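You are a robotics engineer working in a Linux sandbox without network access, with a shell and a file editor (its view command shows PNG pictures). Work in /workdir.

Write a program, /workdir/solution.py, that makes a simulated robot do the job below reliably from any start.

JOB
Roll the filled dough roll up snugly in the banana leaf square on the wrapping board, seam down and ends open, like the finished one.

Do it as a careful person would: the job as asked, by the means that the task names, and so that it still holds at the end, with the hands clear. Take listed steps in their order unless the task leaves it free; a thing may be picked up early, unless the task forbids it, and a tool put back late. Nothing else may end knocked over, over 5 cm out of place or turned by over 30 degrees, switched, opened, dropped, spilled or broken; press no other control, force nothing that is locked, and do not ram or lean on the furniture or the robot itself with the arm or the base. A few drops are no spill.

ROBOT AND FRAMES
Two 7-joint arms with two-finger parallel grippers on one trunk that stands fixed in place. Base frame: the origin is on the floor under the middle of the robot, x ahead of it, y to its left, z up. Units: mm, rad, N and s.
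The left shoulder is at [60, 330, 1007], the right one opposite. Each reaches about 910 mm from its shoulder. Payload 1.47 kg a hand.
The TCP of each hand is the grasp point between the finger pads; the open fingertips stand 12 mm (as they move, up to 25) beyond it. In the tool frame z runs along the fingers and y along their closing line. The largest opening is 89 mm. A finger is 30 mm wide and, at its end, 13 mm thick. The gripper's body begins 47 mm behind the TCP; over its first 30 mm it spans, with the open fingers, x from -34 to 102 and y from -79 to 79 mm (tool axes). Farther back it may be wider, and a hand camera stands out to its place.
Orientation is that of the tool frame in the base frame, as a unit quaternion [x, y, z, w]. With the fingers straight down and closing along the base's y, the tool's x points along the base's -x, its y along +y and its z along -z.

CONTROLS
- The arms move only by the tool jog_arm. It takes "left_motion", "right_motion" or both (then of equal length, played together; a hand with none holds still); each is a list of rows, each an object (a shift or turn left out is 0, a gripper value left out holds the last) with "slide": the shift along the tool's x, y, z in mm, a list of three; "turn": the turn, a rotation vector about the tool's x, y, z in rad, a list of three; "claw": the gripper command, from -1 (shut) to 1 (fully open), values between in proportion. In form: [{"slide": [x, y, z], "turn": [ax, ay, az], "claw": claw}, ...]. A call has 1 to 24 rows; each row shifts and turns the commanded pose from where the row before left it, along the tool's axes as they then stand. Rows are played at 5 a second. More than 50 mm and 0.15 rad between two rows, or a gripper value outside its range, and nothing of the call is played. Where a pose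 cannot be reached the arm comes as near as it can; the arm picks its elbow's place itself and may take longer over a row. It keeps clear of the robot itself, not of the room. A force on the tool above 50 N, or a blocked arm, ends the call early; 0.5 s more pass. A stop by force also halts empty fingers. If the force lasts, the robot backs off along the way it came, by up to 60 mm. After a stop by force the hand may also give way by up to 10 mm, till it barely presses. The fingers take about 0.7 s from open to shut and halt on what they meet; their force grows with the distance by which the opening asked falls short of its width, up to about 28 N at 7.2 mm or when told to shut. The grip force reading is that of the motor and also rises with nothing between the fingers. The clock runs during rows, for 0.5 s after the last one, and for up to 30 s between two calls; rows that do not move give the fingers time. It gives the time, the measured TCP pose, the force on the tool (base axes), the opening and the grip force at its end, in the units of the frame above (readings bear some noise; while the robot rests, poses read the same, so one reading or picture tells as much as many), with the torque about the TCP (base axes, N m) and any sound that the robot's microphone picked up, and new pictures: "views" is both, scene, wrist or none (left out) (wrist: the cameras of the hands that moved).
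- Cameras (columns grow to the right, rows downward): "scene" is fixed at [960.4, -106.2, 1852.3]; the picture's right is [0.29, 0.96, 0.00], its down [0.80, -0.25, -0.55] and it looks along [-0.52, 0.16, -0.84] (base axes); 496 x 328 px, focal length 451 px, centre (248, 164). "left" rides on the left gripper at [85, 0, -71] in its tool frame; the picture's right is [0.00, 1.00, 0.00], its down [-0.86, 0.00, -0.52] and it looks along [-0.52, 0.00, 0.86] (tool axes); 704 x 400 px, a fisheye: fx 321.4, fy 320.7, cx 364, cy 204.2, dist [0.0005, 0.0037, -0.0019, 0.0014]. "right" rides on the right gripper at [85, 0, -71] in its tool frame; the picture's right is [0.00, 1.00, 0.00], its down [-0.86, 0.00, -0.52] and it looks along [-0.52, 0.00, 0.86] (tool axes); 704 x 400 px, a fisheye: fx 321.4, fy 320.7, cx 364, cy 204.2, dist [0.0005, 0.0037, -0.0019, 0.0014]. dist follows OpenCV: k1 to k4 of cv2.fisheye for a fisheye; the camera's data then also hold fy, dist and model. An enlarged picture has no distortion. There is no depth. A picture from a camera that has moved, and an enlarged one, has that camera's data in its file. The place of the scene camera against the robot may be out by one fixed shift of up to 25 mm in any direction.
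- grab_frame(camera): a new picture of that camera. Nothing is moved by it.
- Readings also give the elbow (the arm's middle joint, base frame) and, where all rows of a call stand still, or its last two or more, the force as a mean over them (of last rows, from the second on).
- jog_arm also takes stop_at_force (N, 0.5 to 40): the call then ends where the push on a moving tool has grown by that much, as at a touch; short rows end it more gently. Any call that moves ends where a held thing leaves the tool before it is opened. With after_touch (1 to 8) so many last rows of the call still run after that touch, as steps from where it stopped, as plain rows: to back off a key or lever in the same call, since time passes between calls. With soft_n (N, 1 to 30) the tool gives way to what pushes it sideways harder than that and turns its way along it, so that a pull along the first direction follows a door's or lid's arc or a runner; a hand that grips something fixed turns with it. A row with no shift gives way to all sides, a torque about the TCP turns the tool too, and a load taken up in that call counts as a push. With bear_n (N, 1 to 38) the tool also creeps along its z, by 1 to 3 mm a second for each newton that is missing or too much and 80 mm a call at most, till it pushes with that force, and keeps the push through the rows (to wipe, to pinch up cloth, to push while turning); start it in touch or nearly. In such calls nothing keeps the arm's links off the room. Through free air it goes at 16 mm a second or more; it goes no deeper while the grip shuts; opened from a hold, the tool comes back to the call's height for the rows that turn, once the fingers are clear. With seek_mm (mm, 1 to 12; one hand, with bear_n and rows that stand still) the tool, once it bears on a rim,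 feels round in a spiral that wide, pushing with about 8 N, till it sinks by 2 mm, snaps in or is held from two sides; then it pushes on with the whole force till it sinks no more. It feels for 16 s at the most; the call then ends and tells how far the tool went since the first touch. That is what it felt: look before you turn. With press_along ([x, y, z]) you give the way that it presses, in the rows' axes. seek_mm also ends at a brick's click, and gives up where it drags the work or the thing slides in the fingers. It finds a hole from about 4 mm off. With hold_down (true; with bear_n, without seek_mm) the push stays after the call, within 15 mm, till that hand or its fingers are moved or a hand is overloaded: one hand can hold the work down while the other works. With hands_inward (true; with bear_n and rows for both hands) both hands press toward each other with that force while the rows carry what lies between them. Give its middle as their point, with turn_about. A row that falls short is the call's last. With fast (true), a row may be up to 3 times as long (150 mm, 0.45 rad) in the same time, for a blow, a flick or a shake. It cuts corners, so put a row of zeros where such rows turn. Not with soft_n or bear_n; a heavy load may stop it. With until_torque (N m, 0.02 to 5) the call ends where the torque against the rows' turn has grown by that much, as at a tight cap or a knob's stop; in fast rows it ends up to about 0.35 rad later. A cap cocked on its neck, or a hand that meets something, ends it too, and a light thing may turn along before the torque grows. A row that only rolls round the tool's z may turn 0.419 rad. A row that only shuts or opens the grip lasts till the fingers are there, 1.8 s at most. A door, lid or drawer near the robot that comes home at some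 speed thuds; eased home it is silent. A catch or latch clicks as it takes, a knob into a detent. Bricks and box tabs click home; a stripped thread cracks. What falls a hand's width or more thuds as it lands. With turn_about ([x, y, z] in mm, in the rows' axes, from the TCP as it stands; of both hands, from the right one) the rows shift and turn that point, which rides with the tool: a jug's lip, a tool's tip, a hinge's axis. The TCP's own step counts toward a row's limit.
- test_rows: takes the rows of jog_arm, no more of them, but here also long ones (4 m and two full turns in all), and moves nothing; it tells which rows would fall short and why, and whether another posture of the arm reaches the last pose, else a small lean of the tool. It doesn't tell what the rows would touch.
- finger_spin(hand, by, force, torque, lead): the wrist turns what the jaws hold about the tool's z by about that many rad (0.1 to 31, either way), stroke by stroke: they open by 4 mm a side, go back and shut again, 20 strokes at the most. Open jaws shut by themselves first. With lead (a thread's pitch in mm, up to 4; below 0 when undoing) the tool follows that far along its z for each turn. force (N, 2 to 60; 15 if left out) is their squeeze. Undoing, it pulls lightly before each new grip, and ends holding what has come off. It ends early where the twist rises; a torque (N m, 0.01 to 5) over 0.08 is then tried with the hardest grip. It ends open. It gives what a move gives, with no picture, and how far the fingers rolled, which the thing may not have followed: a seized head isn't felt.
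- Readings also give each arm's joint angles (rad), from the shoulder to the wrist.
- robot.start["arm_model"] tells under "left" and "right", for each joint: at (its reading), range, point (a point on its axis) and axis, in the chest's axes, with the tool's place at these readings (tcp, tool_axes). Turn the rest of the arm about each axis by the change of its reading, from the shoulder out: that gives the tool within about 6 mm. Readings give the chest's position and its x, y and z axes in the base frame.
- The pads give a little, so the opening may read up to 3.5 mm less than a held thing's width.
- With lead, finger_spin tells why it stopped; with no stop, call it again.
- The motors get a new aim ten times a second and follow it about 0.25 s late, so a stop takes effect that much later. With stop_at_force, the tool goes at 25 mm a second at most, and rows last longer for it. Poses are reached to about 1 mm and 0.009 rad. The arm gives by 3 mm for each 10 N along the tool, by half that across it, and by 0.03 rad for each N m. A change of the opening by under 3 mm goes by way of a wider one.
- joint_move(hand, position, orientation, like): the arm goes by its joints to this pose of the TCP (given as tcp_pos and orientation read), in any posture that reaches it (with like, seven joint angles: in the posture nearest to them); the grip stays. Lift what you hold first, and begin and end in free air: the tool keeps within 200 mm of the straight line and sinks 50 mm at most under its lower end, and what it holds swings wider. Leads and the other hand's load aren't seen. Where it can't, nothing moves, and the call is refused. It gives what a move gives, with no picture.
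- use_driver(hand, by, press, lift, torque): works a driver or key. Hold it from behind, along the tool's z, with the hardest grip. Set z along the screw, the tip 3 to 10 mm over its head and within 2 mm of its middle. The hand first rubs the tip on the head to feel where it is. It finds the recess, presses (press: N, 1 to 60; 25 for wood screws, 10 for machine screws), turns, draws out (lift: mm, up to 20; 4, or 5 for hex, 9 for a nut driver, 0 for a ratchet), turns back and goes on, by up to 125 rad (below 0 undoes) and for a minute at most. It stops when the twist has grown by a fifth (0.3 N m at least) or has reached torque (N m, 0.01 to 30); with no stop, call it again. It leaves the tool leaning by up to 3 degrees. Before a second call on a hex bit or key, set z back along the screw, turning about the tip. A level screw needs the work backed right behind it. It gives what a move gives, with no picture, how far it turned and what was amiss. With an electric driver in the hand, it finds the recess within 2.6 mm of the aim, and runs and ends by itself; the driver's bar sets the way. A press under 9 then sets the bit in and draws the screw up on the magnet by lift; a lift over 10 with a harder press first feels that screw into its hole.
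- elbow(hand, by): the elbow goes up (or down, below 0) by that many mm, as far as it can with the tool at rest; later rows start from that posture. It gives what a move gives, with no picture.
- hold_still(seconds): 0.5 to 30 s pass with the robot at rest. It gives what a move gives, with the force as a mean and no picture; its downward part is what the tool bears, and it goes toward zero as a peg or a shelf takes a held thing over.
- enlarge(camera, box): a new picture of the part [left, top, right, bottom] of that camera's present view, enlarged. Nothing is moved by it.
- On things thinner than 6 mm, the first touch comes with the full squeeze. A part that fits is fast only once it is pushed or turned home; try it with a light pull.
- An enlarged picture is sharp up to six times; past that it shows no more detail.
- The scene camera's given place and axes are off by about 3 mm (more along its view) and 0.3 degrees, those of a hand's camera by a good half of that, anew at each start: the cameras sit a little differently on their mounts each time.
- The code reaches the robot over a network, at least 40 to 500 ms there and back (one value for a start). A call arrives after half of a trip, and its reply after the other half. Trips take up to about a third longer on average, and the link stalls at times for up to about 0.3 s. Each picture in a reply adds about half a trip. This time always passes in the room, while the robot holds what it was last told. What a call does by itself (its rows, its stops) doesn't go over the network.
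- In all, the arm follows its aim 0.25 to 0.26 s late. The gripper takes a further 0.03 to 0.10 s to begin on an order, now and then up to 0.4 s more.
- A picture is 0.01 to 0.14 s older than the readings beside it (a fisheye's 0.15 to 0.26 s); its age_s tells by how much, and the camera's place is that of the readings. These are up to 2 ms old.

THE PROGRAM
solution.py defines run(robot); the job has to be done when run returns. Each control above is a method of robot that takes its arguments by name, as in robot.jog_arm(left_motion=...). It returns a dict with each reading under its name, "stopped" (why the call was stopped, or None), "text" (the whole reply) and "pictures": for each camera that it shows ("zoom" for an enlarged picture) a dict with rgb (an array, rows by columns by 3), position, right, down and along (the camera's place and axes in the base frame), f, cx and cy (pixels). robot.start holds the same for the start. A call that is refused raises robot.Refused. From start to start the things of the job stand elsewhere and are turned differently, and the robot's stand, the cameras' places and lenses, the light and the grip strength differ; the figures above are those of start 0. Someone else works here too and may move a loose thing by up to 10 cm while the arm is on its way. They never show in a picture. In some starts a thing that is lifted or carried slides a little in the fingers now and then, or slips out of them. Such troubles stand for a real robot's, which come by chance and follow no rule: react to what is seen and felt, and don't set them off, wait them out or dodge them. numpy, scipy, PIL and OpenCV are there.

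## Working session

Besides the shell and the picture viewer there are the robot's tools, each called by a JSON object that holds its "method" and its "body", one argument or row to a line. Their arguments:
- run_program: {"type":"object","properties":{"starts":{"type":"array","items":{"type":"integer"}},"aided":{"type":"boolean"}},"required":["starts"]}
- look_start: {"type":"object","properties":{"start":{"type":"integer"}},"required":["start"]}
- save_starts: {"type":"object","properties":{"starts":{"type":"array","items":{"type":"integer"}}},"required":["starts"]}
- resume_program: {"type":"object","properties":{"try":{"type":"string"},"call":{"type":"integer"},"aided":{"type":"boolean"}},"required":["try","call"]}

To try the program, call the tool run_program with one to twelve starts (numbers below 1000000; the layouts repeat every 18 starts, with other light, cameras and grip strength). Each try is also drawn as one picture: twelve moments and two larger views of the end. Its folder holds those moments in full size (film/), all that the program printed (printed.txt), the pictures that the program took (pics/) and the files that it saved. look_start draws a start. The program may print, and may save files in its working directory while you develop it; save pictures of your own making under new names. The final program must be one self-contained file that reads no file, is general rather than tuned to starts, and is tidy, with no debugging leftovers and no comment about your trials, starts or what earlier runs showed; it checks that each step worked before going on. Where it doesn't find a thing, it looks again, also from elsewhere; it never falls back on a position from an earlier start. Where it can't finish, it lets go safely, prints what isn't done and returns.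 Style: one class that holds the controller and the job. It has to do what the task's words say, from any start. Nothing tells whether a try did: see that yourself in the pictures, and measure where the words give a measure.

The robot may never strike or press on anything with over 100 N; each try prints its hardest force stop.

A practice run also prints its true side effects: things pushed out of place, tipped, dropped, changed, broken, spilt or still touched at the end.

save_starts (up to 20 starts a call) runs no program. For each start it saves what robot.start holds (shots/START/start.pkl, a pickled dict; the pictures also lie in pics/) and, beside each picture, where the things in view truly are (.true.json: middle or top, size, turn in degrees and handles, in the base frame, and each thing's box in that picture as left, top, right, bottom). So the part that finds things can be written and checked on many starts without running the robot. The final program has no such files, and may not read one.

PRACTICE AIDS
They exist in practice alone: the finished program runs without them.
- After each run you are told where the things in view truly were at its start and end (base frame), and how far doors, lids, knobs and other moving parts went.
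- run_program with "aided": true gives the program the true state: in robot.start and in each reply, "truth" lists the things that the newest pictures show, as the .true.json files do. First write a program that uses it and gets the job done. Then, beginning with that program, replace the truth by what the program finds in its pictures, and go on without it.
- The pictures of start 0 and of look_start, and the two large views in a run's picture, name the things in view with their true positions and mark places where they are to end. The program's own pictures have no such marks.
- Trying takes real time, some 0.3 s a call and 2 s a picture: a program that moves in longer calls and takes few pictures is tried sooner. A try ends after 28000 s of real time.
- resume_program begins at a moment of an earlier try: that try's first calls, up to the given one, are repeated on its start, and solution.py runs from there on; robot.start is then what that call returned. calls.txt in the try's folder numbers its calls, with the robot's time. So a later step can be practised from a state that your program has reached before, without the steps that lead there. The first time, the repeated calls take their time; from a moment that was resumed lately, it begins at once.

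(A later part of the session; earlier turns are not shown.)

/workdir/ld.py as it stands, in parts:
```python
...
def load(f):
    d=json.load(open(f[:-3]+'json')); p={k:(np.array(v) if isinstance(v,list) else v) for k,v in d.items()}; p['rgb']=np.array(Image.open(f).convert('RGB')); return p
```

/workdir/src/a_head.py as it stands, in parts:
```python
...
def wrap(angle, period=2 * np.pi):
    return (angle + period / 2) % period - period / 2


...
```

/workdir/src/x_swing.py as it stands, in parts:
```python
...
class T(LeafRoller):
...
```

{"method": "run_program", "body": {
  "starts": [64,10,8,62,1,2,3,12,15,0],
  "aided": true
}}

```text
start 64: the program ran to its end; ended at 45 s after 18 calls; force stops 0; side effects: none; picture: runs/078_start64/film.png
truly, at the start (base frame, mm): banana leaf square middle [435.0, -150.0, 818.0]; filled dough roll middle [384.0, 150.0, 813.0], turned 57.0 degrees; blue saucer middle [406.0, 137.0, 808.0], turned 89.0 degrees; wrapping board middle [438.0, -150.0, 809.0], turned -106.0 degrees; finished leaf roll middle [410.0, -395.0, 815.0], turned -98.0 degrees; white saucer middle [410.0, -395.0, 808.0], turned 90.0 degrees; starch tub lid middle [630.0, -50.0, 897.0], turned 90.0 degrees; starch tub middle [630.0, -50.0, 850.0], turned 90.0 degrees; steel mixing bowl middle [720.0, 150.0, 845.0], turned 90.0 degrees
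truly, at the end (base frame, mm): banana leaf square middle [435.0, -150.0, 818.0]; filled dough roll middle [384.0, 150.0, 813.0], turned 57.0 degrees; wrapping board middle [438.0, -150.0, 809.0], turned -106.0 degrees; finished leaf roll middle [410.0, -395.0, 815.0], turned -98.0 degrees; white saucer middle [410.0, -395.0, 808.0], turned 90.0 degrees; starch tub middle [630.0, -50.0, 850.0], turned 90.0 degrees; starch tub lid middle [630.0, -50.0, 897.0], turned 90.0 degrees; blue saucer middle [406.0, 137.0, 808.0], turned 89.0 degrees; bean tub middle [780.0, -35.0, 850.0], turned 90.0 degrees; bean tub lid middle [780.0, -35.0, 897.0], turned 90.0 degrees; steel mixing bowl middle [720.0, 150.0, 845.0], turned 90.0 degrees
rest [1.03, -1.03, -0.75, 1.87, -0.71, 2.03, -2.92] [630. -50.]
in (250, 130, 240) [-0.36, 1.21, 1.54, 1.14, -0.29, 1.21, -2.76]
work [-0.61, 1.32, 1.36, 2.11, -0.5, 0.43, -2.68] [ 327.  453. 1069.] [630. -50.]
work [-0.68, 1.31, 1.34, 2.24, -0.52, 0.35, -2.69] [ 314.  470. 1068.]

start 10: the program ran to its end; ended at 43 s after 18 calls; force stops 0; side effects: none; picture: runs/078_start10/film.png
truly, at the start (base frame, mm): banana leaf square middle [435.0, -150.0, 818.0]; filled dough roll middle [384.0, 150.0, 813.0], turned 57.0 degrees; wrapping board middle [438.0, -150.0, 809.0], turned -106.0 degrees; blue saucer middle [406.0, 137.0, 808.0], turned 89.0 degrees; finished leaf roll middle [410.0, -395.0, 815.0], turned -98.0 degrees; starch tub lid middle [630.0, -50.0, 897.0], turned 90.0 degrees; white saucer middle [410.0, -395.0, 808.0], turned 90.0 degrees; starch tub middle [630.0, -50.0, 850.0], turned 90.0 degrees
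truly, at the end (base frame, mm): banana leaf square middle [435.0, -150.0, 818.0]; filled dough roll middle [384.0, 150.0, 813.0], turned 57.0 degrees; wrapping board middle [438.0, -150.0, 809.0], turned -106.0 degrees; finished leaf roll middle [410.0, -395.0, 815.0], turned -98.0 degrees; white saucer middle [410.0, -395.0, 808.0], turned 90.0 degrees; starch tub middle [630.0, -50.0, 850.0], turned 90.0 degrees; starch tub lid middle [630.0, -50.0, 897.0], turned 90.0 degrees; blue saucer middle [406.0, 137.0, 808.0], turned 89.0 degrees; bean tub middle [780.0, -35.0, 850.0], turned 90.0 degrees; bean tub lid middle [780.0, -35.0, 897.0], turned 90.0 degrees; steel mixing bowl middle [720.0, 150.0, 845.0], turned 90.0 degrees
rest [1.07, -1.06, -0.74, 1.87, -0.74, 2.06, -2.9] [630. -50.]
in (250, 130, 240) [-0.36, 1.2, 1.52, 1.13, -0.26, 1.21, -2.78]
work [-0.62, 1.3, 1.36, 2.13, -0.48, 0.42, -2.7] [ 321.  452. 1076.] [630. -50.]
work [-0.68, 1.29, 1.34, 2.25, -0.47, 0.34, -2.74] [ 314.  470. 1079.]

start 8: the program ran to its end; ended at 49 s after 18 calls; force stops 0; side effects: none; picture: runs/078_start8/film.png
truly, at the start (base frame, mm): banana leaf square middle [445.0, -141.0, 818.0]; filled dough roll middle [481.0, 163.0, 813.0], turned -176.0 degrees; wrapping board middle [448.0, -142.0, 809.0], turned -94.0 degrees; blue saucer middle [494.0, 120.0, 808.0], turned 111.0 degrees; finished leaf roll middle [410.0, -395.0, 815.0], turned -98.0 degrees; white saucer middle [410.0, -395.0, 808.0], turned 90.0 degrees; starch tub lid middle [630.0, -50.0, 897.0], turned 90.0 degrees; starch tub middle [630.0, -50.0, 850.0], turned 90.0 degrees
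truly, at the end (base frame, mm): banana leaf square middle [445.0, -141.0, 818.0]; filled dough roll middle [481.0, 163.0, 813.0], turned -176.0 degrees; wrapping board middle [448.0, -142.0, 809.0], turned -94.0 degrees; finished leaf roll middle [410.0, -395.0, 815.0], turned -98.0 degrees; starch tub middle [630.0, -50.0, 850.0], turned 90.0 degrees; white saucer middle [410.0, -395.0, 808.0], turned 90.0 degrees; starch tub lid middle [630.0, -50.0, 897.0], turned 90.0 degrees; blue saucer middle [494.0, 120.0, 808.0], turned 111.0 degrees; bean tub middle [780.0, -35.0, 850.0], turned 90.0 degrees; bean tub lid middle [780.0, -35.0, 897.0], turned 90.0 degrees; steel mixing bowl middle [720.0, 150.0, 845.0], turned 90.0 degrees
rest [1.08, -1.07, -0.74, 1.87, -0.74, 2.07, -2.89] [630. -50.]
in (250, 130, 240) [-0.66, 0.77, 1.3, 1.61, 0.32, 0.88, -2.99]
work [-0.62, 1.1, 1.3, 2.31, -0.29, 0.06, -2.69] [ 308.  446. 1125.] [630. -50.]
work [-0.65, 1.11, 1.27, 2.41, -0.41, -0.02, -2.6] [ 308.  454. 1123.]

start 62: the program ran to its end; ended at 51 s after 18 calls; force stops 0; side effects: none; picture: runs/078_start62/film.png
truly, at the start (base frame, mm): banana leaf square middle [445.0, -141.0, 818.0]; filled dough roll middle [481.0, 163.0, 813.0], turned -176.0 degrees; wrapping board middle [448.0, -142.0, 809.0], turned -94.0 degrees; blue saucer middle [494.0, 120.0, 808.0], turned 111.0 degrees; starch tub lid middle [630.0, -50.0, 897.0], turned 90.0 degrees; finished leaf roll middle [410.0, -395.0, 815.0], turned -98.0 degrees; white saucer middle [410.0, -395.0, 808.0], turned 90.0 degrees; starch tub middle [630.0, -50.0, 850.0], turned 90.0 degrees; steel mixing bowl middle [720.0, 150.0, 845.0], turned 90.0 degrees
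truly, at the end (base frame, mm): banana leaf square middle [445.0, -141.0, 818.0]; filled dough roll middle [481.0, 163.0, 813.0], turned -176.0 degrees; wrapping board middle [448.0, -142.0, 809.0], turned -94.0 degrees; finished leaf roll middle [410.0, -395.0, 815.0], turned -98.0 degrees; starch tub middle [630.0, -50.0, 850.0], turned 90.0 degrees; white saucer middle [410.0, -395.0, 808.0], turned 90.0 degrees; starch tub lid middle [630.0, -50.0, 897.0], turned 90.0 degrees; blue saucer middle [494.0, 120.0, 808.0], turned 111.0 degrees; bean tub middle [780.0, -35.0, 850.0], turned 90.0 degrees; bean tub lid middle [780.0, -35.0, 897.0], turned 90.0 degrees; steel mixing bowl middle [720.0, 150.0, 845.0], turned 90.0 degrees
rest [1.04, -1.04, -0.75, 1.87, -0.72, 2.04, -2.92] [630. -50.]
in (250, 130, 240) [-0.65, 0.76, 1.29, 1.6, 0.32, 0.89, -2.99]
work [-0.62, 1.12, 1.3, 2.3, -0.29, 0.07, -2.7] [ 309.  445. 1125.] [630. -50.]
work [-0.66, 1.11, 1.27, 2.4, -0.42, -0.0, -2.6] [ 304.  457. 1120.]

start 1: the program ran to its end; ended at 50 s after 19 calls; force stops 0; side effects: none; picture: runs/078_start1/film.png
truly, at the start (base frame, mm): banana leaf square middle [646.0, 17.0, 818.0]; filled dough roll middle [462.0, 147.0, 813.0], turned 34.0 degrees; blue saucer middle [463.0, 186.0, 808.0], turned 139.0 degrees; wrapping board middle [648.0, 19.0, 809.0], turned -41.0 degrees; starch tub lid middle [728.0, 233.0, 897.0], turned 135.0 degrees; steel mixing bowl middle [651.0, 438.0, 845.0], turned 135.0 degrees; starch tub middle [728.0, 233.0, 850.0], turned 135.0 degrees; finished leaf roll middle [817.0, -166.0, 815.0], turned -53.0 degrees; white saucer middle [817.0, -166.0, 808.0], turned 135.0 degrees
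truly, at the end (base frame, mm): banana leaf square middle [646.0, 17.0, 818.0]; filled dough roll middle [462.0, 147.0, 813.0], turned 34.0 degrees; wrapping board middle [648.0, 19.0, 809.0], turned -41.0 degrees; finished leaf roll middle [817.0, -166.0, 815.0], turned -53.0 degrees; white saucer middle [817.0, -166.0, 808.0], turned 135.0 degrees; blue saucer middle [463.0, 186.0, 808.0], turned 139.0 degrees; starch tub middle [728.0, 233.0, 850.0], turned 135.0 degrees; starch tub lid middle [728.0, 233.0, 897.0], turned 135.0 degrees; bean tub middle [824.0, 350.0, 850.0], turned 135.0 degrees; bean tub lid middle [824.0, 350.0, 897.0], turned 135.0 degrees
rest [1.08, -1.07, -0.74, 1.86, -0.74, 2.07, -2.89] [728. 233.]
in (250, 130, 240) [0.39, 0.36, -0.74, 1.78, -1.66, -1.01, -0.25]
work [0.68, 0.6, -0.46, 2.19, -0.7, -0.84, -1.04] [ 233.  219. 1223.] [728. 233.]
work [0.78, 0.6, -0.48, 2.27, -0.57, -0.87, -1.11] [ 221.  204. 1223.]

start 2: the program ran to its end; ended at 49 s after 18 calls; force stops 0; side effects: none; picture: runs/078_start2/film.png
truly, at the start (base frame, mm): banana leaf square middle [638.0, -140.0, 818.0]; filled dough roll middle [450.0, 54.0, 813.0], turned -1.0 degrees; blue saucer middle [448.0, 83.0, 808.0], turned 145.0 degrees; wrapping board middle [640.0, -138.0, 809.0], turned -45.0 degrees; starch tub lid middle [728.0, 92.0, 897.0], turned 135.0 degrees; steel mixing bowl middle [651.0, 297.0, 845.0], turned 135.0 degrees
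truly, at the end (base frame, mm): banana leaf square middle [638.0, -140.0, 818.0]; filled dough roll middle [450.0, 54.0, 813.0], turned -1.0 degrees; wrapping board middle [640.0, -138.0, 809.0], turned -45.0 degrees; finished leaf roll middle [817.0, -308.0, 815.0], turned -53.0 degrees; white saucer middle [817.0, -308.0, 808.0], turned 135.0 degrees; starch tub middle [728.0, 92.0, 850.0], turned 135.0 degrees; starch tub lid middle [728.0, 92.0, 897.0], turned 135.0 degrees; blue saucer middle [448.0, 83.0, 808.0], turned 145.0 degrees
rest [1.07, -1.07, -0.74, 1.87, -0.74, 2.06, -2.9] [728.  92.]
in (250, 130, 240) [-1.04, 0.68, 1.48, 2.08, -0.93, 0.08, -1.4]
work [0.33, 0.7, 0.42, 2.0, 0.05, -0.55, -1.9] [ 268.  238. 1198.] [728.  92.]
work [0.39, 0.72, 0.41, 2.03, 0.11, -0.61, -1.93] [ 265.  220. 1195.]

start 3: the program ran to its end; ended at 48 s after 18 calls; force stops 0; side effects: none; picture: runs/078_start3/film.png
truly, at the start (base frame, mm): banana leaf square middle [662.0, -61.0, 818.0]; filled dough roll middle [514.0, 119.0, 813.0], turned 112.0 degrees; blue saucer middle [489.0, 130.0, 808.0], turned 115.0 degrees; wrapping board middle [664.0, -59.0, 809.0], turned -44.0 degrees; starch tub lid middle [728.0, 163.0, 897.0], turned 135.0 degrees
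truly, at the end (base frame, mm): banana leaf square middle [662.0, -61.0, 818.0]; filled dough roll middle [514.0, 119.0, 813.0], turned 112.0 degrees; wrapping board middle [664.0, -59.0, 809.0], turned -44.0 degrees; finished leaf roll middle [817.0, -237.0, 815.0], turned -53.0 degrees; white saucer middle [817.0, -237.0, 808.0], turned 135.0 degrees; blue saucer middle [489.0, 130.0, 808.0], turned 115.0 degrees; starch tub middle [728.0, 163.0, 850.0], turned 135.0 degrees; starch tub lid middle [728.0, 163.0, 897.0], turned 135.0 degrees; bean tub middle [824.0, 279.0, 850.0], turned 135.0 degrees; bean tub lid middle [824.0, 279.0, 897.0], turned 135.0 degrees
rest [1.09, -1.08, -0.74, 1.87, -0.74, 2.08, -2.88] [728. 163.]
in (250, 130, 240) [0.15, 0.38, -0.26, 1.61, -1.81, -0.81, -0.08]
work [0.48, 0.64, -0.07, 2.02, -0.57, -0.63, -1.24] [ 255.  233. 1214.] [728. 163.]
work [0.58, 0.65, -0.1, 2.1, -0.4, -0.69, -1.33] [ 245.  212. 1208.]

start 12: the program ran to its end; ended at 47 s after 18 calls; force stops 0; side effects: none; picture: runs/078_start12/film.png
truly, at the start (base frame, mm): banana leaf square middle [590.0, -64.0, 818.0]; filled dough roll middle [419.0, 151.0, 813.0], turned -136.0 degrees; steel mixing bowl middle [580.0, 368.0, 845.0], turned 135.0 degrees; starch tub lid middle [658.0, 163.0, 897.0], turned 135.0 degrees; starch tub middle [658.0, 163.0, 850.0], turned 135.0 degrees; blue saucer middle [388.0, 143.0, 808.0], turned 127.0 degrees; bean tub lid middle [753.0, 279.0, 897.0], turned 135.0 degrees; bean tub middle [753.0, 279.0, 850.0], turned 135.0 degrees; soup spoon middle [725.0, 456.0, 809.0], turned 139.0 degrees; wrapping board middle [592.0, -61.0, 809.0], turned -43.0 degrees
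truly, at the end (base frame, mm): banana leaf square middle [590.0, -64.0, 818.0]; filled dough roll middle [419.0, 151.0, 813.0], turned -136.0 degrees; wrapping board middle [592.0, -61.0, 809.0], turned -43.0 degrees; finished leaf roll middle [746.0, -237.0, 815.0], turned -53.0 degrees; white saucer middle [746.0, -237.0, 808.0], turned 135.0 degrees; starch tub middle [658.0, 163.0, 850.0], turned 135.0 degrees; starch tub lid middle [658.0, 163.0, 897.0], turned 135.0 degrees; blue saucer middle [388.0, 143.0, 808.0], turned 127.0 degrees; steel mixing bowl middle [580.0, 368.0, 845.0], turned 135.0 degrees; bean tub middle [753.0, 279.0, 850.0], turned 135.0 degrees; bean tub lid middle [753.0, 279.0, 897.0], turned 135.0 degrees
rest [1.13, -1.11, -0.73, 1.86, -0.77, 2.12, -2.85] [658. 163.]
in (250, 130, 240) [0.73, 0.14, -0.86, 2.02, -1.68, -0.81, -0.27]
work [0.93, 0.55, -0.45, 2.29, -0.43, -0.79, -1.16] [ 194.  188. 1228.] [658. 163.]
work [0.99, 0.56, -0.41, 2.34, -0.28, -0.81, -1.24] [ 186.  177. 1228.]

start 15: the program ran to its end; ended at 44 s after 18 calls; force stops 0; side effects: none; picture: runs/078_start15/film.png
truly, at the start (base frame, mm): banana leaf square middle [614.0, -174.0, 818.0]; filled dough roll middle [342.0, 28.0, 808.0], turned 63.0 degrees; starch tub lid middle [693.0, 57.0, 897.0], turned 135.0 degrees; blue saucer middle [435.0, 4.0, 808.0], turned 135.0 degrees; starch tub middle [693.0, 57.0, 850.0], turned 135.0 degrees; steel mixing bowl middle [615.0, 262.0, 845.0], turned 135.0 degrees; wrapping board middle [616.0, -172.0, 809.0], turned -42.0 degrees; bean tub lid middle [788.0, 173.0, 897.0], turned 135.0 degrees
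truly, at the end (base frame, mm): banana leaf square middle [614.0, -174.0, 818.0]; filled dough roll middle [342.0, 28.0, 808.0], turned 63.0 degrees; wrapping board middle [616.0, -172.0, 809.0], turned -42.0 degrees; finished leaf roll middle [781.0, -343.0, 815.0], turned -53.0 degrees; white saucer middle [781.0, -343.0, 808.0], turned 135.0 degrees; blue saucer middle [435.0, 4.0, 808.0], turned 135.0 degrees; starch tub middle [693.0, 57.0, 850.0], turned 135.0 degrees; starch tub lid middle [693.0, 57.0, 897.0], turned 135.0 degrees; bean tub middle [788.0, 173.0, 850.0], turned 135.0 degrees
rest [0.83, -0.89, -0.75, 1.9, -0.6, 1.91, -3.07] [693.  57.]
in (250, 130, 240) [-1.02, 0.57, 1.48, 2.09, -1.31, 0.06, -0.88]
work [-0.2, 1.04, 1.13, 1.77, -2.42, 0.51, 0.06] [ 328.  335. 1133.] [693.  57.]
work [-0.15, 1.05, 1.13, 1.81, -2.48, 0.58, 0.14] [ 331.  324. 1132.]

start 0: the program ran to its end; ended at 48 s after 18 calls; force stops 0; side effects: none; picture: runs/078_start0/film.png
truly, at the start (base frame, mm): banana leaf square middle [597.0, 21.0, 818.0]; filled dough roll middle [439.0, 258.0, 813.0], turned -118.0 degrees; blue saucer middle [428.0, 241.0, 808.0], turned 124.0 degrees; starch tub lid middle [658.0, 233.0, 897.0], turned 135.0 degrees; starch tub middle [658.0, 233.0, 850.0], turned 135.0 degrees; steel mixing bowl middle [580.0, 438.0, 845.0], turned 135.0 degrees; wrapping board middle [599.0, 23.0, 809.0], turned -45.0 degrees; bean tub lid middle [753.0, 350.0, 897.0], turned 135.0 degrees
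truly, at the end (base frame, mm): banana leaf square middle [597.0, 21.0, 818.0]; filled dough roll middle [439.0, 258.0, 813.0], turned -118.0 degrees; wrapping board middle [599.0, 23.0, 809.0], turned -45.0 degrees; finished leaf roll middle [746.0, -166.0, 815.0], turned -53.0 degrees; white saucer middle [746.0, -166.0, 808.0], turned 135.0 degrees; starch tub middle [658.0, 233.0, 850.0], turned 135.0 degrees; starch tub lid middle [658.0, 233.0, 897.0], turned 135.0 degrees; blue saucer middle [428.0, 241.0, 808.0], turned 124.0 degrees; steel mixing bowl middle [580.0, 438.0, 845.0], turned 135.0 degrees; bean tub middle [753.0, 350.0, 850.0], turned 135.0 degrees; bean tub lid middle [753.0, 350.0, 897.0], turned 135.0 degrees
rest [0.93, -0.96, -0.76, 1.88, -0.66, 1.96, -3.0] [658. 233.]
in (250, 130, 240) [0.27, 0.24, -0.61, 1.89, -1.74, -1.01, -0.32]
work [0.55, 0.48, -0.29, 2.38, -0.67, -0.86, -1.23] [ 223.  249. 1246.] [658. 233.]
work [0.63, 0.48, -0.28, 2.47, -0.52, -0.92, -1.32] [ 217.  237. 1243.]
```

```bash
cd /workdir; python3 - <<'E'
from PIL import Image,ImageDraw
import glob
N=Image.new('RGB',(1880,1200))
fs=sorted(glob.glob('runs/076_start63/pics/*right.png'))[-7:-1]+sorted(glob.glob('runs/076_start65/pics/*right.png'))[-18:-11]+sorted(glob.glob('runs/076_start54/pics/*right.png'))[-4:-2]
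for i,f in enumerate(fs):
    im=Image.open(f).convert('RGB').crop((220,30,596,400)); ImageDraw.Draw(im).text((3,3),f[5:],fill=(255,0,255)); N.paste(im,(i%5*376,i//5*380))
N.save('m.png')
E
awk '$2>150' runs/076_start63/calls.txt | awk '{printf "%s:%s%s ",$1,$2,($4=="jog_arm"?"":$4)}'
```

```text
73:151.8joint_move 74:152.9 75:155.7 76:157.0 77:159.0 78:160.7 79:162.0 80:164.0 81:164.4grab_frame 82:166.1 83:166.4test_rows 84:168.9 85:170.7 86:172.0 87:174.7 88:176.7 89:179.4 90:181.2 91:183.1 92:185.0 93:186.6 94:188.3 95:190.4 96:192.0 97:192.4grab_frame 98:195.2 99:195.6grab_frame 100:197.1 101:198.9 102:200.2 103:202.2 104:203.9 105:205.2 106:208.0 107:209.9 108:211.2 109:219.8 110:222.8 111:225.2 112:227.8 113:230.3 114:231.6 115:233.6 116:235.1 117:236.5 118:238.4 119:239.6 120:241.1 121:242.6 122:243.8 123:245.1 124:248.4 125:250.2 126:251.3 127:253.6 128:254.6 129:270.5hold_still 130:272.2 131:274.4 132:274.8grab_frame 133:277.6 134:278.9 135:281.0 136:282.6 137:283.9 138:287.2 139:289.2 140:290.5 141:294.6 142:296.6 143:298.5 144:301.1 145:303.9 146:305.2 147:307.3 148:308.7 149:310.0 150:311.9 151:313.1 152:314.6 153:316.1 154:317.3 155:318.6 156:320.4 157:321.4 158:322.9 159:325.4 160:326.4 161:342.3hold_still 162:343.9 163:346.2 164:346.6grab_frame 165:348.5 166:349.7 167:354.0 168:379.8hold_still 169:383.0 170:388.9hold_still 171:389.2grab_frame 172:390.7 173:394.9joint_move 174:396.6 
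```

View /workdir/m.png

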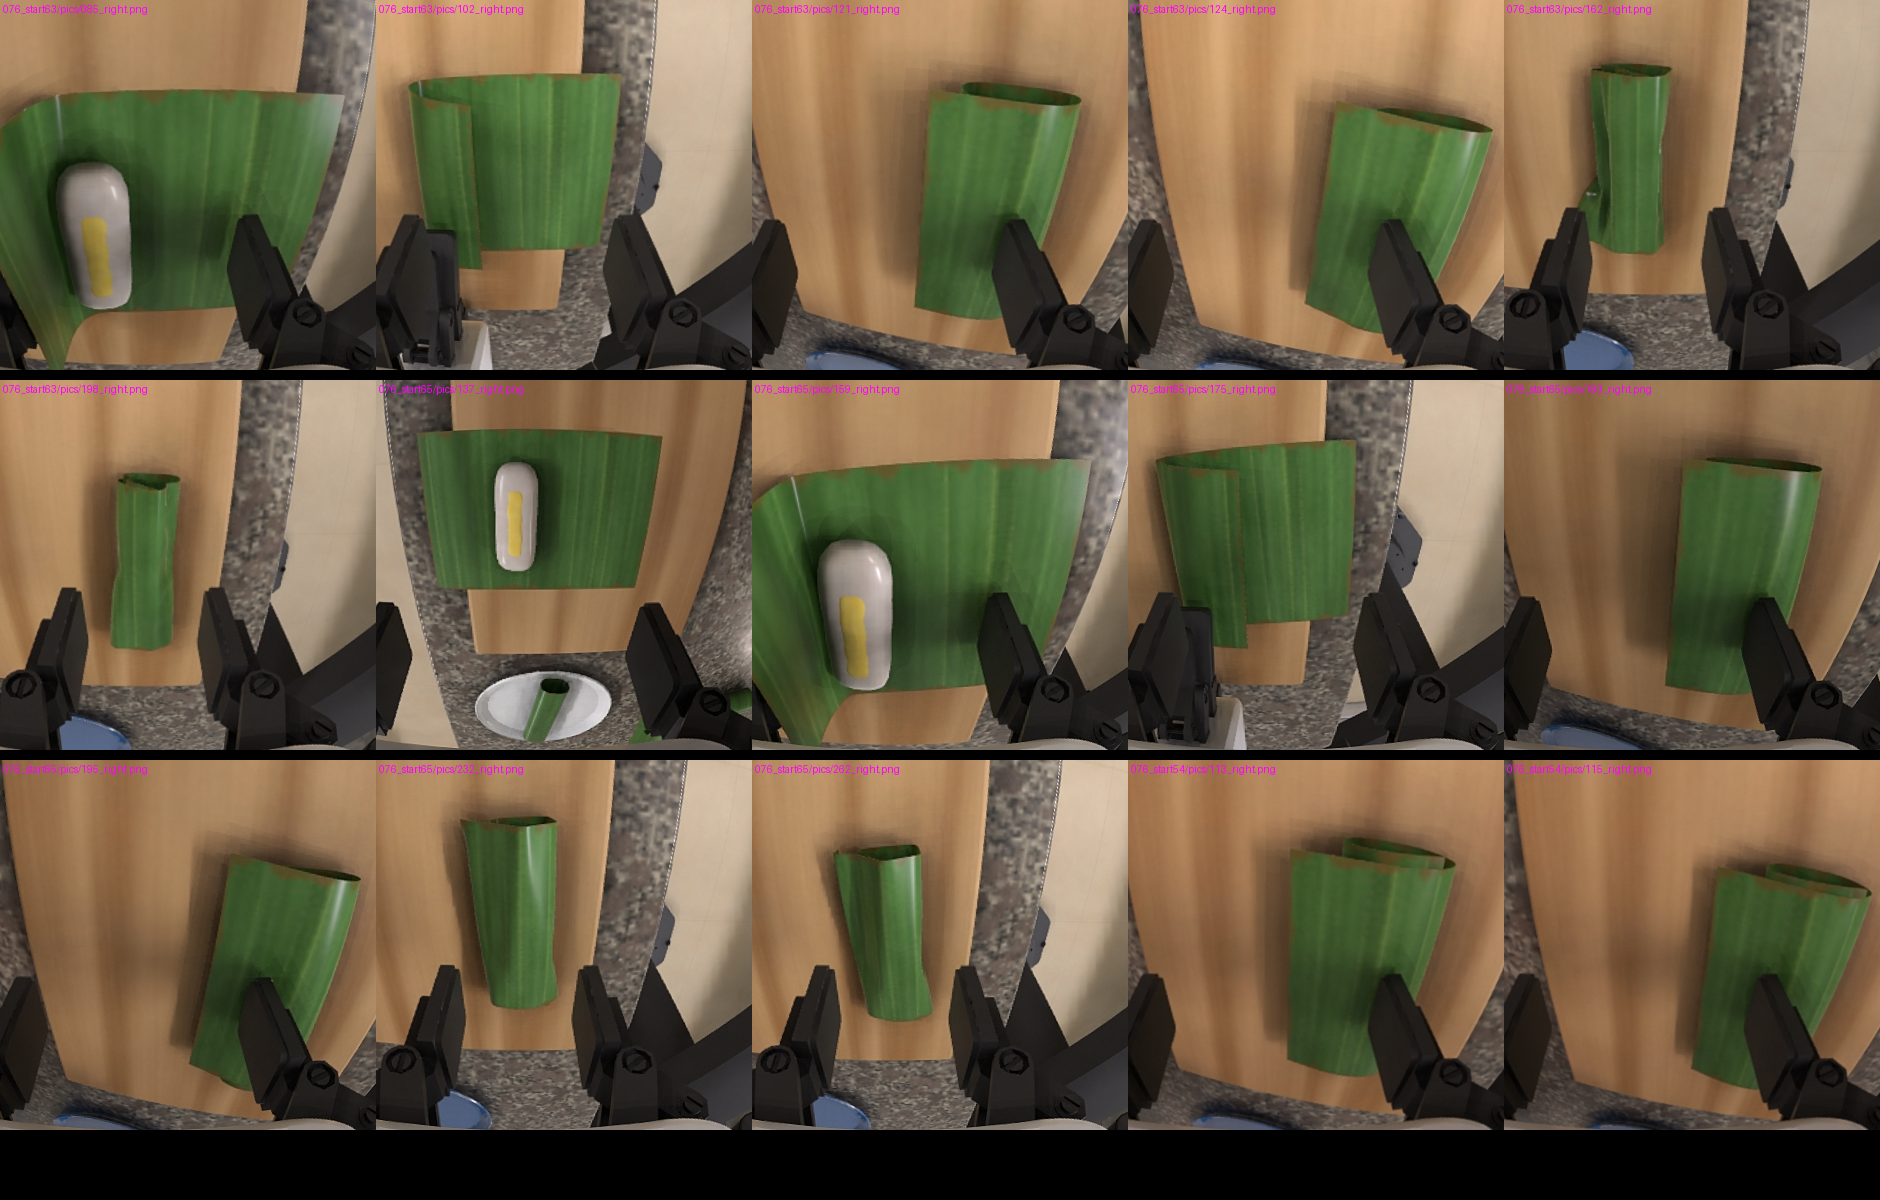

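```bash
cd /workdir; cat > dv.py <<'E'
import glob,pickle,re,numpy as np,solution as S
def st(f):
    d=pickle.load(open(f,'rb')); T=d['truth']; t=T.get('banana leaf square'); g=T.get('filled dough roll')
    if not(t and g): return None
    y=d['yaw']; R=np.array([[np.cos(y),np.sin(y),0],[-np.sin(y),np.cos(y),0],[0,0,1]]); P=sorted([R@(np.array(c)-d['origin']) for c in t['corners']],key=lambda p:p[0])
    a,b=sorted(P[:2],key=lambda p:p[1]); D=R@(np.array(g['centre'])-d['origin'])
    return np.degrees(np.arctan2(-(b[0]-a[0]),b[1]-a[1])),np.degrees(S.wrap(np.radians(g['yaw']+90)-y,np.pi)),D[0]-(a[0]+b[0])/2
out=[]
for r in sorted(glob.glob('runs/06[1-4]_*')+glob.glob('runs/07[1-5]_*')):
    g=sorted(glob.glob(r+'/k*.pkl')); i=[k for k,f in enumerate(g) if 'dough_on_leaf' in f]
    if not i or 'survey' not in g[i[0]-1]: continue
    a,b=st(g[i[0]-1]),st(g[i[0]]); txt=open(r+'/printed.txt').read()
    if not(a and b): continue
    res=('refold ' if 'sprung back' in txt else '')+('regrip ' if 'gripping it again' in txt else '')+'S'*txt.count('sprung out')+(' ok' if 'lies closed' in txt or 'CLOSED' in txt else ' FAIL')
    out.append((b[0],'leaf %5.1f dough %4.1f long %.0f | before leaf %4.1f dough %4.1f'%(b[0],b[1],b[2],a[0],a[1]),r[5:],res))
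for o in sorted(out): print(*o[1:])
E
python3 dv.py
```

```text
leaf  -5.6 dough -0.0 long 91 | before leaf  0.3 dough  0.9 062_start3  FAIL
leaf  -5.3 dough -0.0 long 90 | before leaf -0.3 dough -0.0 074_start3 refold regrip SSS FAIL
leaf  -4.9 dough  0.8 long 90 | before leaf  1.1 dough -0.1 073_start7  ok
leaf  -4.7 dough  1.0 long 90 | before leaf -0.1 dough  0.0 074_start9 refold SSS FAIL
leaf  -4.5 dough -0.8 long 96 | before leaf  0.9 dough -0.7 071_start45  ok
leaf  -4.3 dough  0.0 long 90 | before leaf  0.2 dough -0.1 072_start9 refold  ok
leaf  -4.2 dough -0.7 long 91 | before leaf  1.0 dough  2.2 072_start12  ok
leaf  -4.0 dough  0.3 long 91 | before leaf -0.1 dough  0.3 073_start1 refold  ok
leaf  -3.3 dough  0.9 long 92 | before leaf  0.9 dough  2.9 073_start49  ok
leaf  -3.1 dough -0.1 long 91 | before leaf -0.7 dough  0.8 074_start44 regrip S ok
leaf  -3.0 dough -1.0 long 90 | before leaf  0.5 dough  3.0 074_start6 regrip  ok
leaf  -2.8 dough -0.0 long 92 | before leaf -0.4 dough  0.9 063_start3 S ok
leaf  -2.8 dough  0.4 long 91 | before leaf -0.3 dough  1.3 072_start10 refold  FAIL
leaf  -2.5 dough  0.2 long 90 | before leaf  1.0 dough  2.2 074_start12 regrip SS ok
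leaf  -2.5 dough  1.2 long 92 | before leaf -0.1 dough  1.2 075_start12  ok
leaf  -2.4 dough  1.1 long 92 | before leaf  0.4 dough  2.0 073_start2  ok
leaf  -2.2 dough  1.6 long 93 | before leaf -0.5 dough  0.5 063_start11  ok
leaf  -2.1 dough  0.8 long 92 | before leaf  0.4 dough  1.8 074_start7  ok
leaf  -2.0 dough  0.1 long 91 | before leaf -0.0 dough -0.0 062_start2  FAIL
leaf  -2.0 dough  1.8 long 93 | before leaf -0.5 dough  0.8 072_start0  ok
leaf  -1.9 dough  0.8 long 90 | before leaf -0.5 dough  0.8 063_start0  ok
leaf  -1.9 dough  0.9 long 97 | before leaf -0.5 dough  0.9 063_start6  ok
leaf  -1.9 dough  0.3 long 90 | before leaf  0.9 dough  2.1 073_start17 refold  ok
leaf  -1.5 dough  1.0 long 91 | before leaf  0.5 dough  0.9 075_start6  ok
leaf  -1.5 dough  1.2 long 91 | before leaf  1.2 dough  1.2 063_start17  FAIL
leaf  -1.5 dough -0.1 long 90 | before leaf -0.4 dough -0.1 071_start49  ok
leaf  -1.5 dough  0.0 long 90 | before leaf  0.2 dough  1.0 072_start6 regrip  ok
leaf  -1.5 dough -0.8 long 86 | before leaf  0.7 dough  2.2 073_start48  ok
leaf  -1.5 dough  1.2 long 93 | before leaf  0.7 dough  1.3 063_start5  ok
leaf  -1.3 dough -0.5 long 91 | before leaf  1.1 dough  1.4 071_start41  ok
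leaf  -1.2 dough -0.7 long 98 | before leaf -0.2 dough  0.3 071_start1 refold  FAIL
leaf  -1.2 dough -0.5 long 92 | before leaf -0.8 dough  1.4 063_start10  ok
leaf  -1.2 dough  1.0 long 91 | before leaf  1.2 dough  1.9 073_start6  ok
leaf  -1.2 dough  1.3 long 93 | before leaf -0.2 dough  1.2 072_start17 refold  FAIL
leaf  -1.1 dough  1.2 long 91 | before leaf -0.0 dough  1.3 062_start5  FAIL
leaf  -1.1 dough  0.2 long 91 | before leaf  0.0 dough  0.3 071_start48  FAIL
leaf  -1.1 dough  0.1 long 90 | before leaf  0.5 dough  1.0 071_start51  ok
leaf  -1.1 dough  2.3 long 93 | before leaf  0.7 dough  1.3 075_start5  ok
leaf  -1.0 dough  1.2 long 96 | before leaf -0.8 dough  1.2 063_start12  ok
leaf  -1.0 dough  1.3 long 93 | before leaf  0.3 dough  2.2 062_start12  FAIL
leaf  -1.0 dough  1.9 long 92 | before leaf -0.0 dough -0.2 075_start7 refold regrip  ok
leaf  -1.0 dough -0.2 long 92 | before leaf  0.0 dough -1.2 061_start14  FAIL
leaf  -1.0 dough  0.8 long 93 | before leaf -0.3 dough -0.2 072_start14  ok
leaf  -0.9 dough  1.3 long 91 | before leaf -0.9 dough -0.7 072_start1 refold  ok
leaf  -0.8 dough  0.6 long 90 | before leaf -0.2 dough  1.4 074_start11 regrip SSS FAIL
leaf  -0.7 dough  0.3 long 93 | before leaf -0.5 dough  1.1 075_start4 regrip  ok
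leaf  -0.7 dough  1.2 long 92 | before leaf  0.0 dough  2.2 072_start48  ok
leaf  -0.7 dough  1.0 long 92 | before leaf  1.0 dough  2.0 075_start13  ok
leaf  -0.7 dough -0.0 long 97 | before leaf -0.4 dough -0.1 072_start3 refold  FAIL
leaf  -0.6 dough  0.1 long 92 | before leaf  0.4 dough  1.0 063_start2  ok
leaf  -0.6 dough  0.9 long 91 | before leaf -0.1 dough  0.9 075_start44 refold  FAIL
leaf  -0.5 dough  1.0 long 90 | before leaf  0.1 dough  0.9 062_start6  FAIL
leaf  -0.5 dough  0.1 long 91 | before leaf  0.1 dough -1.1 061_start33  FAIL
leaf  -0.4 dough  1.2 long 97 | before leaf -0.1 dough  2.2 062_start4  FAIL
leaf  -0.4 dough  1.6 long 90 | before leaf -0.2 dough -0.6 075_start11  ok
leaf  -0.4 dough  1.2 long 96 | before leaf  0.6 dough  1.1 062_start15  FAIL
leaf  -0.3 dough  2.0 long 92 | before leaf -1.2 dough  0.8 075_start3  ok
leaf  -0.3 dough  0.9 long 92 | before leaf  0.7 dough  0.9 072_start7 regrip  ok
leaf  -0.3 dough -0.6 long 93 | before leaf  0.7 dough  1.3 071_start10 refold  FAIL
leaf  -0.2 dough  1.0 long 91 | before leaf -1.0 dough -0.1 062_start16  FAIL
leaf  -0.1 dough  0.3 long 96 | before leaf -0.2 dough -0.7 075_start1 regrip  ok
leaf  -0.1 dough  0.2 long 91 | before leaf -0.6 dough  0.1 071_start38  ok
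leaf  -0.1 dough  1.2 long 90 | before leaf -0.2 dough  0.2 062_start17  FAIL
leaf  -0.0 dough  1.2 long 96 | before leaf  0.2 dough  2.1 074_start15  ok
leaf   0.0 dough  1.2 long 96 | before leaf  0.6 dough  1.0 075_start15  ok
leaf   0.0 dough  0.2 long 92 | before leaf  0.3 dough  0.1 063_start15  ok
leaf   0.1 dough  0.4 long 92 | before leaf  0.4 dough -1.7 061_start22  FAIL
leaf   0.2 dough  0.3 long 98 | before leaf  1.2 dough  1.3 062_start1  FAIL
leaf   0.2 dough  2.0 long 97 | before leaf -1.1 dough -1.0 063_start9  ok
leaf   0.3 dough  1.6 long 97 | before leaf  0.2 dough  0.5 062_start11  FAIL
leaf   0.3 dough  0.2 long 96 | before leaf  0.9 dough -1.9 061_start4  FAIL
leaf   0.3 dough -1.8 long 85 | before leaf -0.4 dough  0.2 074_start4  ok
leaf   0.3 dough  1.3 long 91 | before leaf -0.4 dough  0.2 074_start5  ok
leaf   0.4 dough  1.1 long 96 | before leaf -0.1 dough  2.0 071_start52  ok
leaf   0.4 dough  2.0 long 90 | before leaf -0.8 dough -2.5 072_start13 refold regrip  ok
leaf   0.4 dough  1.0 long 92 | before leaf  0.6 dough  0.9 073_start3 refold  FAIL
leaf   0.4 dough -1.0 long 85 | before leaf -0.4 dough  0.9 074_start13 regrip  ok
leaf   0.4 dough  2.5 long 88 | before leaf -1.3 dough  0.3 073_start10 refold  ok
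leaf   0.6 dough  1.2 long 93 | before leaf  0.7 dough -0.8 061_start5  FAIL
leaf   0.7 dough  1.3 long 97 | before leaf -0.0 dough  1.3 071_start53  ok
leaf   0.8 dough  1.9 long 92 | before leaf  0.4 dough -1.1 061_start25  FAIL
leaf   0.9 dough  0.9 long 92 | before leaf  0.3 dough -0.2 071_start44  ok
leaf   0.9 dough  0.8 long 96 | before leaf  0.9 dough -2.2 061_start0  FAIL
leaf   0.9 dough  1.0 long 93 | before leaf  0.5 dough -1.1 061_start6  FAIL
leaf   1.0 dough  1.9 long 97 | before leaf  1.3 dough  1.9 071_start50  ok
leaf   1.2 dough  1.7 long 86 | before leaf  0.2 dough  0.7 074_start8 regrip S ok
leaf   1.3 dough  1.0 long 92 | before leaf  0.6 dough  1.0 073_start9 refold  FAIL
leaf   1.4 dough  1.1 long 93 | before leaf  0.6 dough  0.0 075_start9 regrip  ok
leaf   1.4 dough  0.2 long 96 | before leaf  1.0 dough -0.9 061_start15  FAIL
leaf   1.5 dough  0.2 long 96 | before leaf  0.4 dough -1.9 061_start27  FAIL
leaf   2.2 dough -1.3 long 85 | before leaf  0.2 dough  0.7 073_start8 SSS FAIL
leaf   2.4 dough  2.2 long 90 | before leaf -0.8 dough -1.8 061_start12  FAIL
leaf   2.7 dough  0.2 long 93 | before leaf -0.5 dough -1.8 063_start4  ok
leaf   5.3 dough -2.0 long 85 | before leaf  0.3 dough -1.1 073_start13 SS ok
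leaf  17.4 dough  1.4 long 91 | before leaf -0.8 dough -2.7 061_start10  FAIL
```

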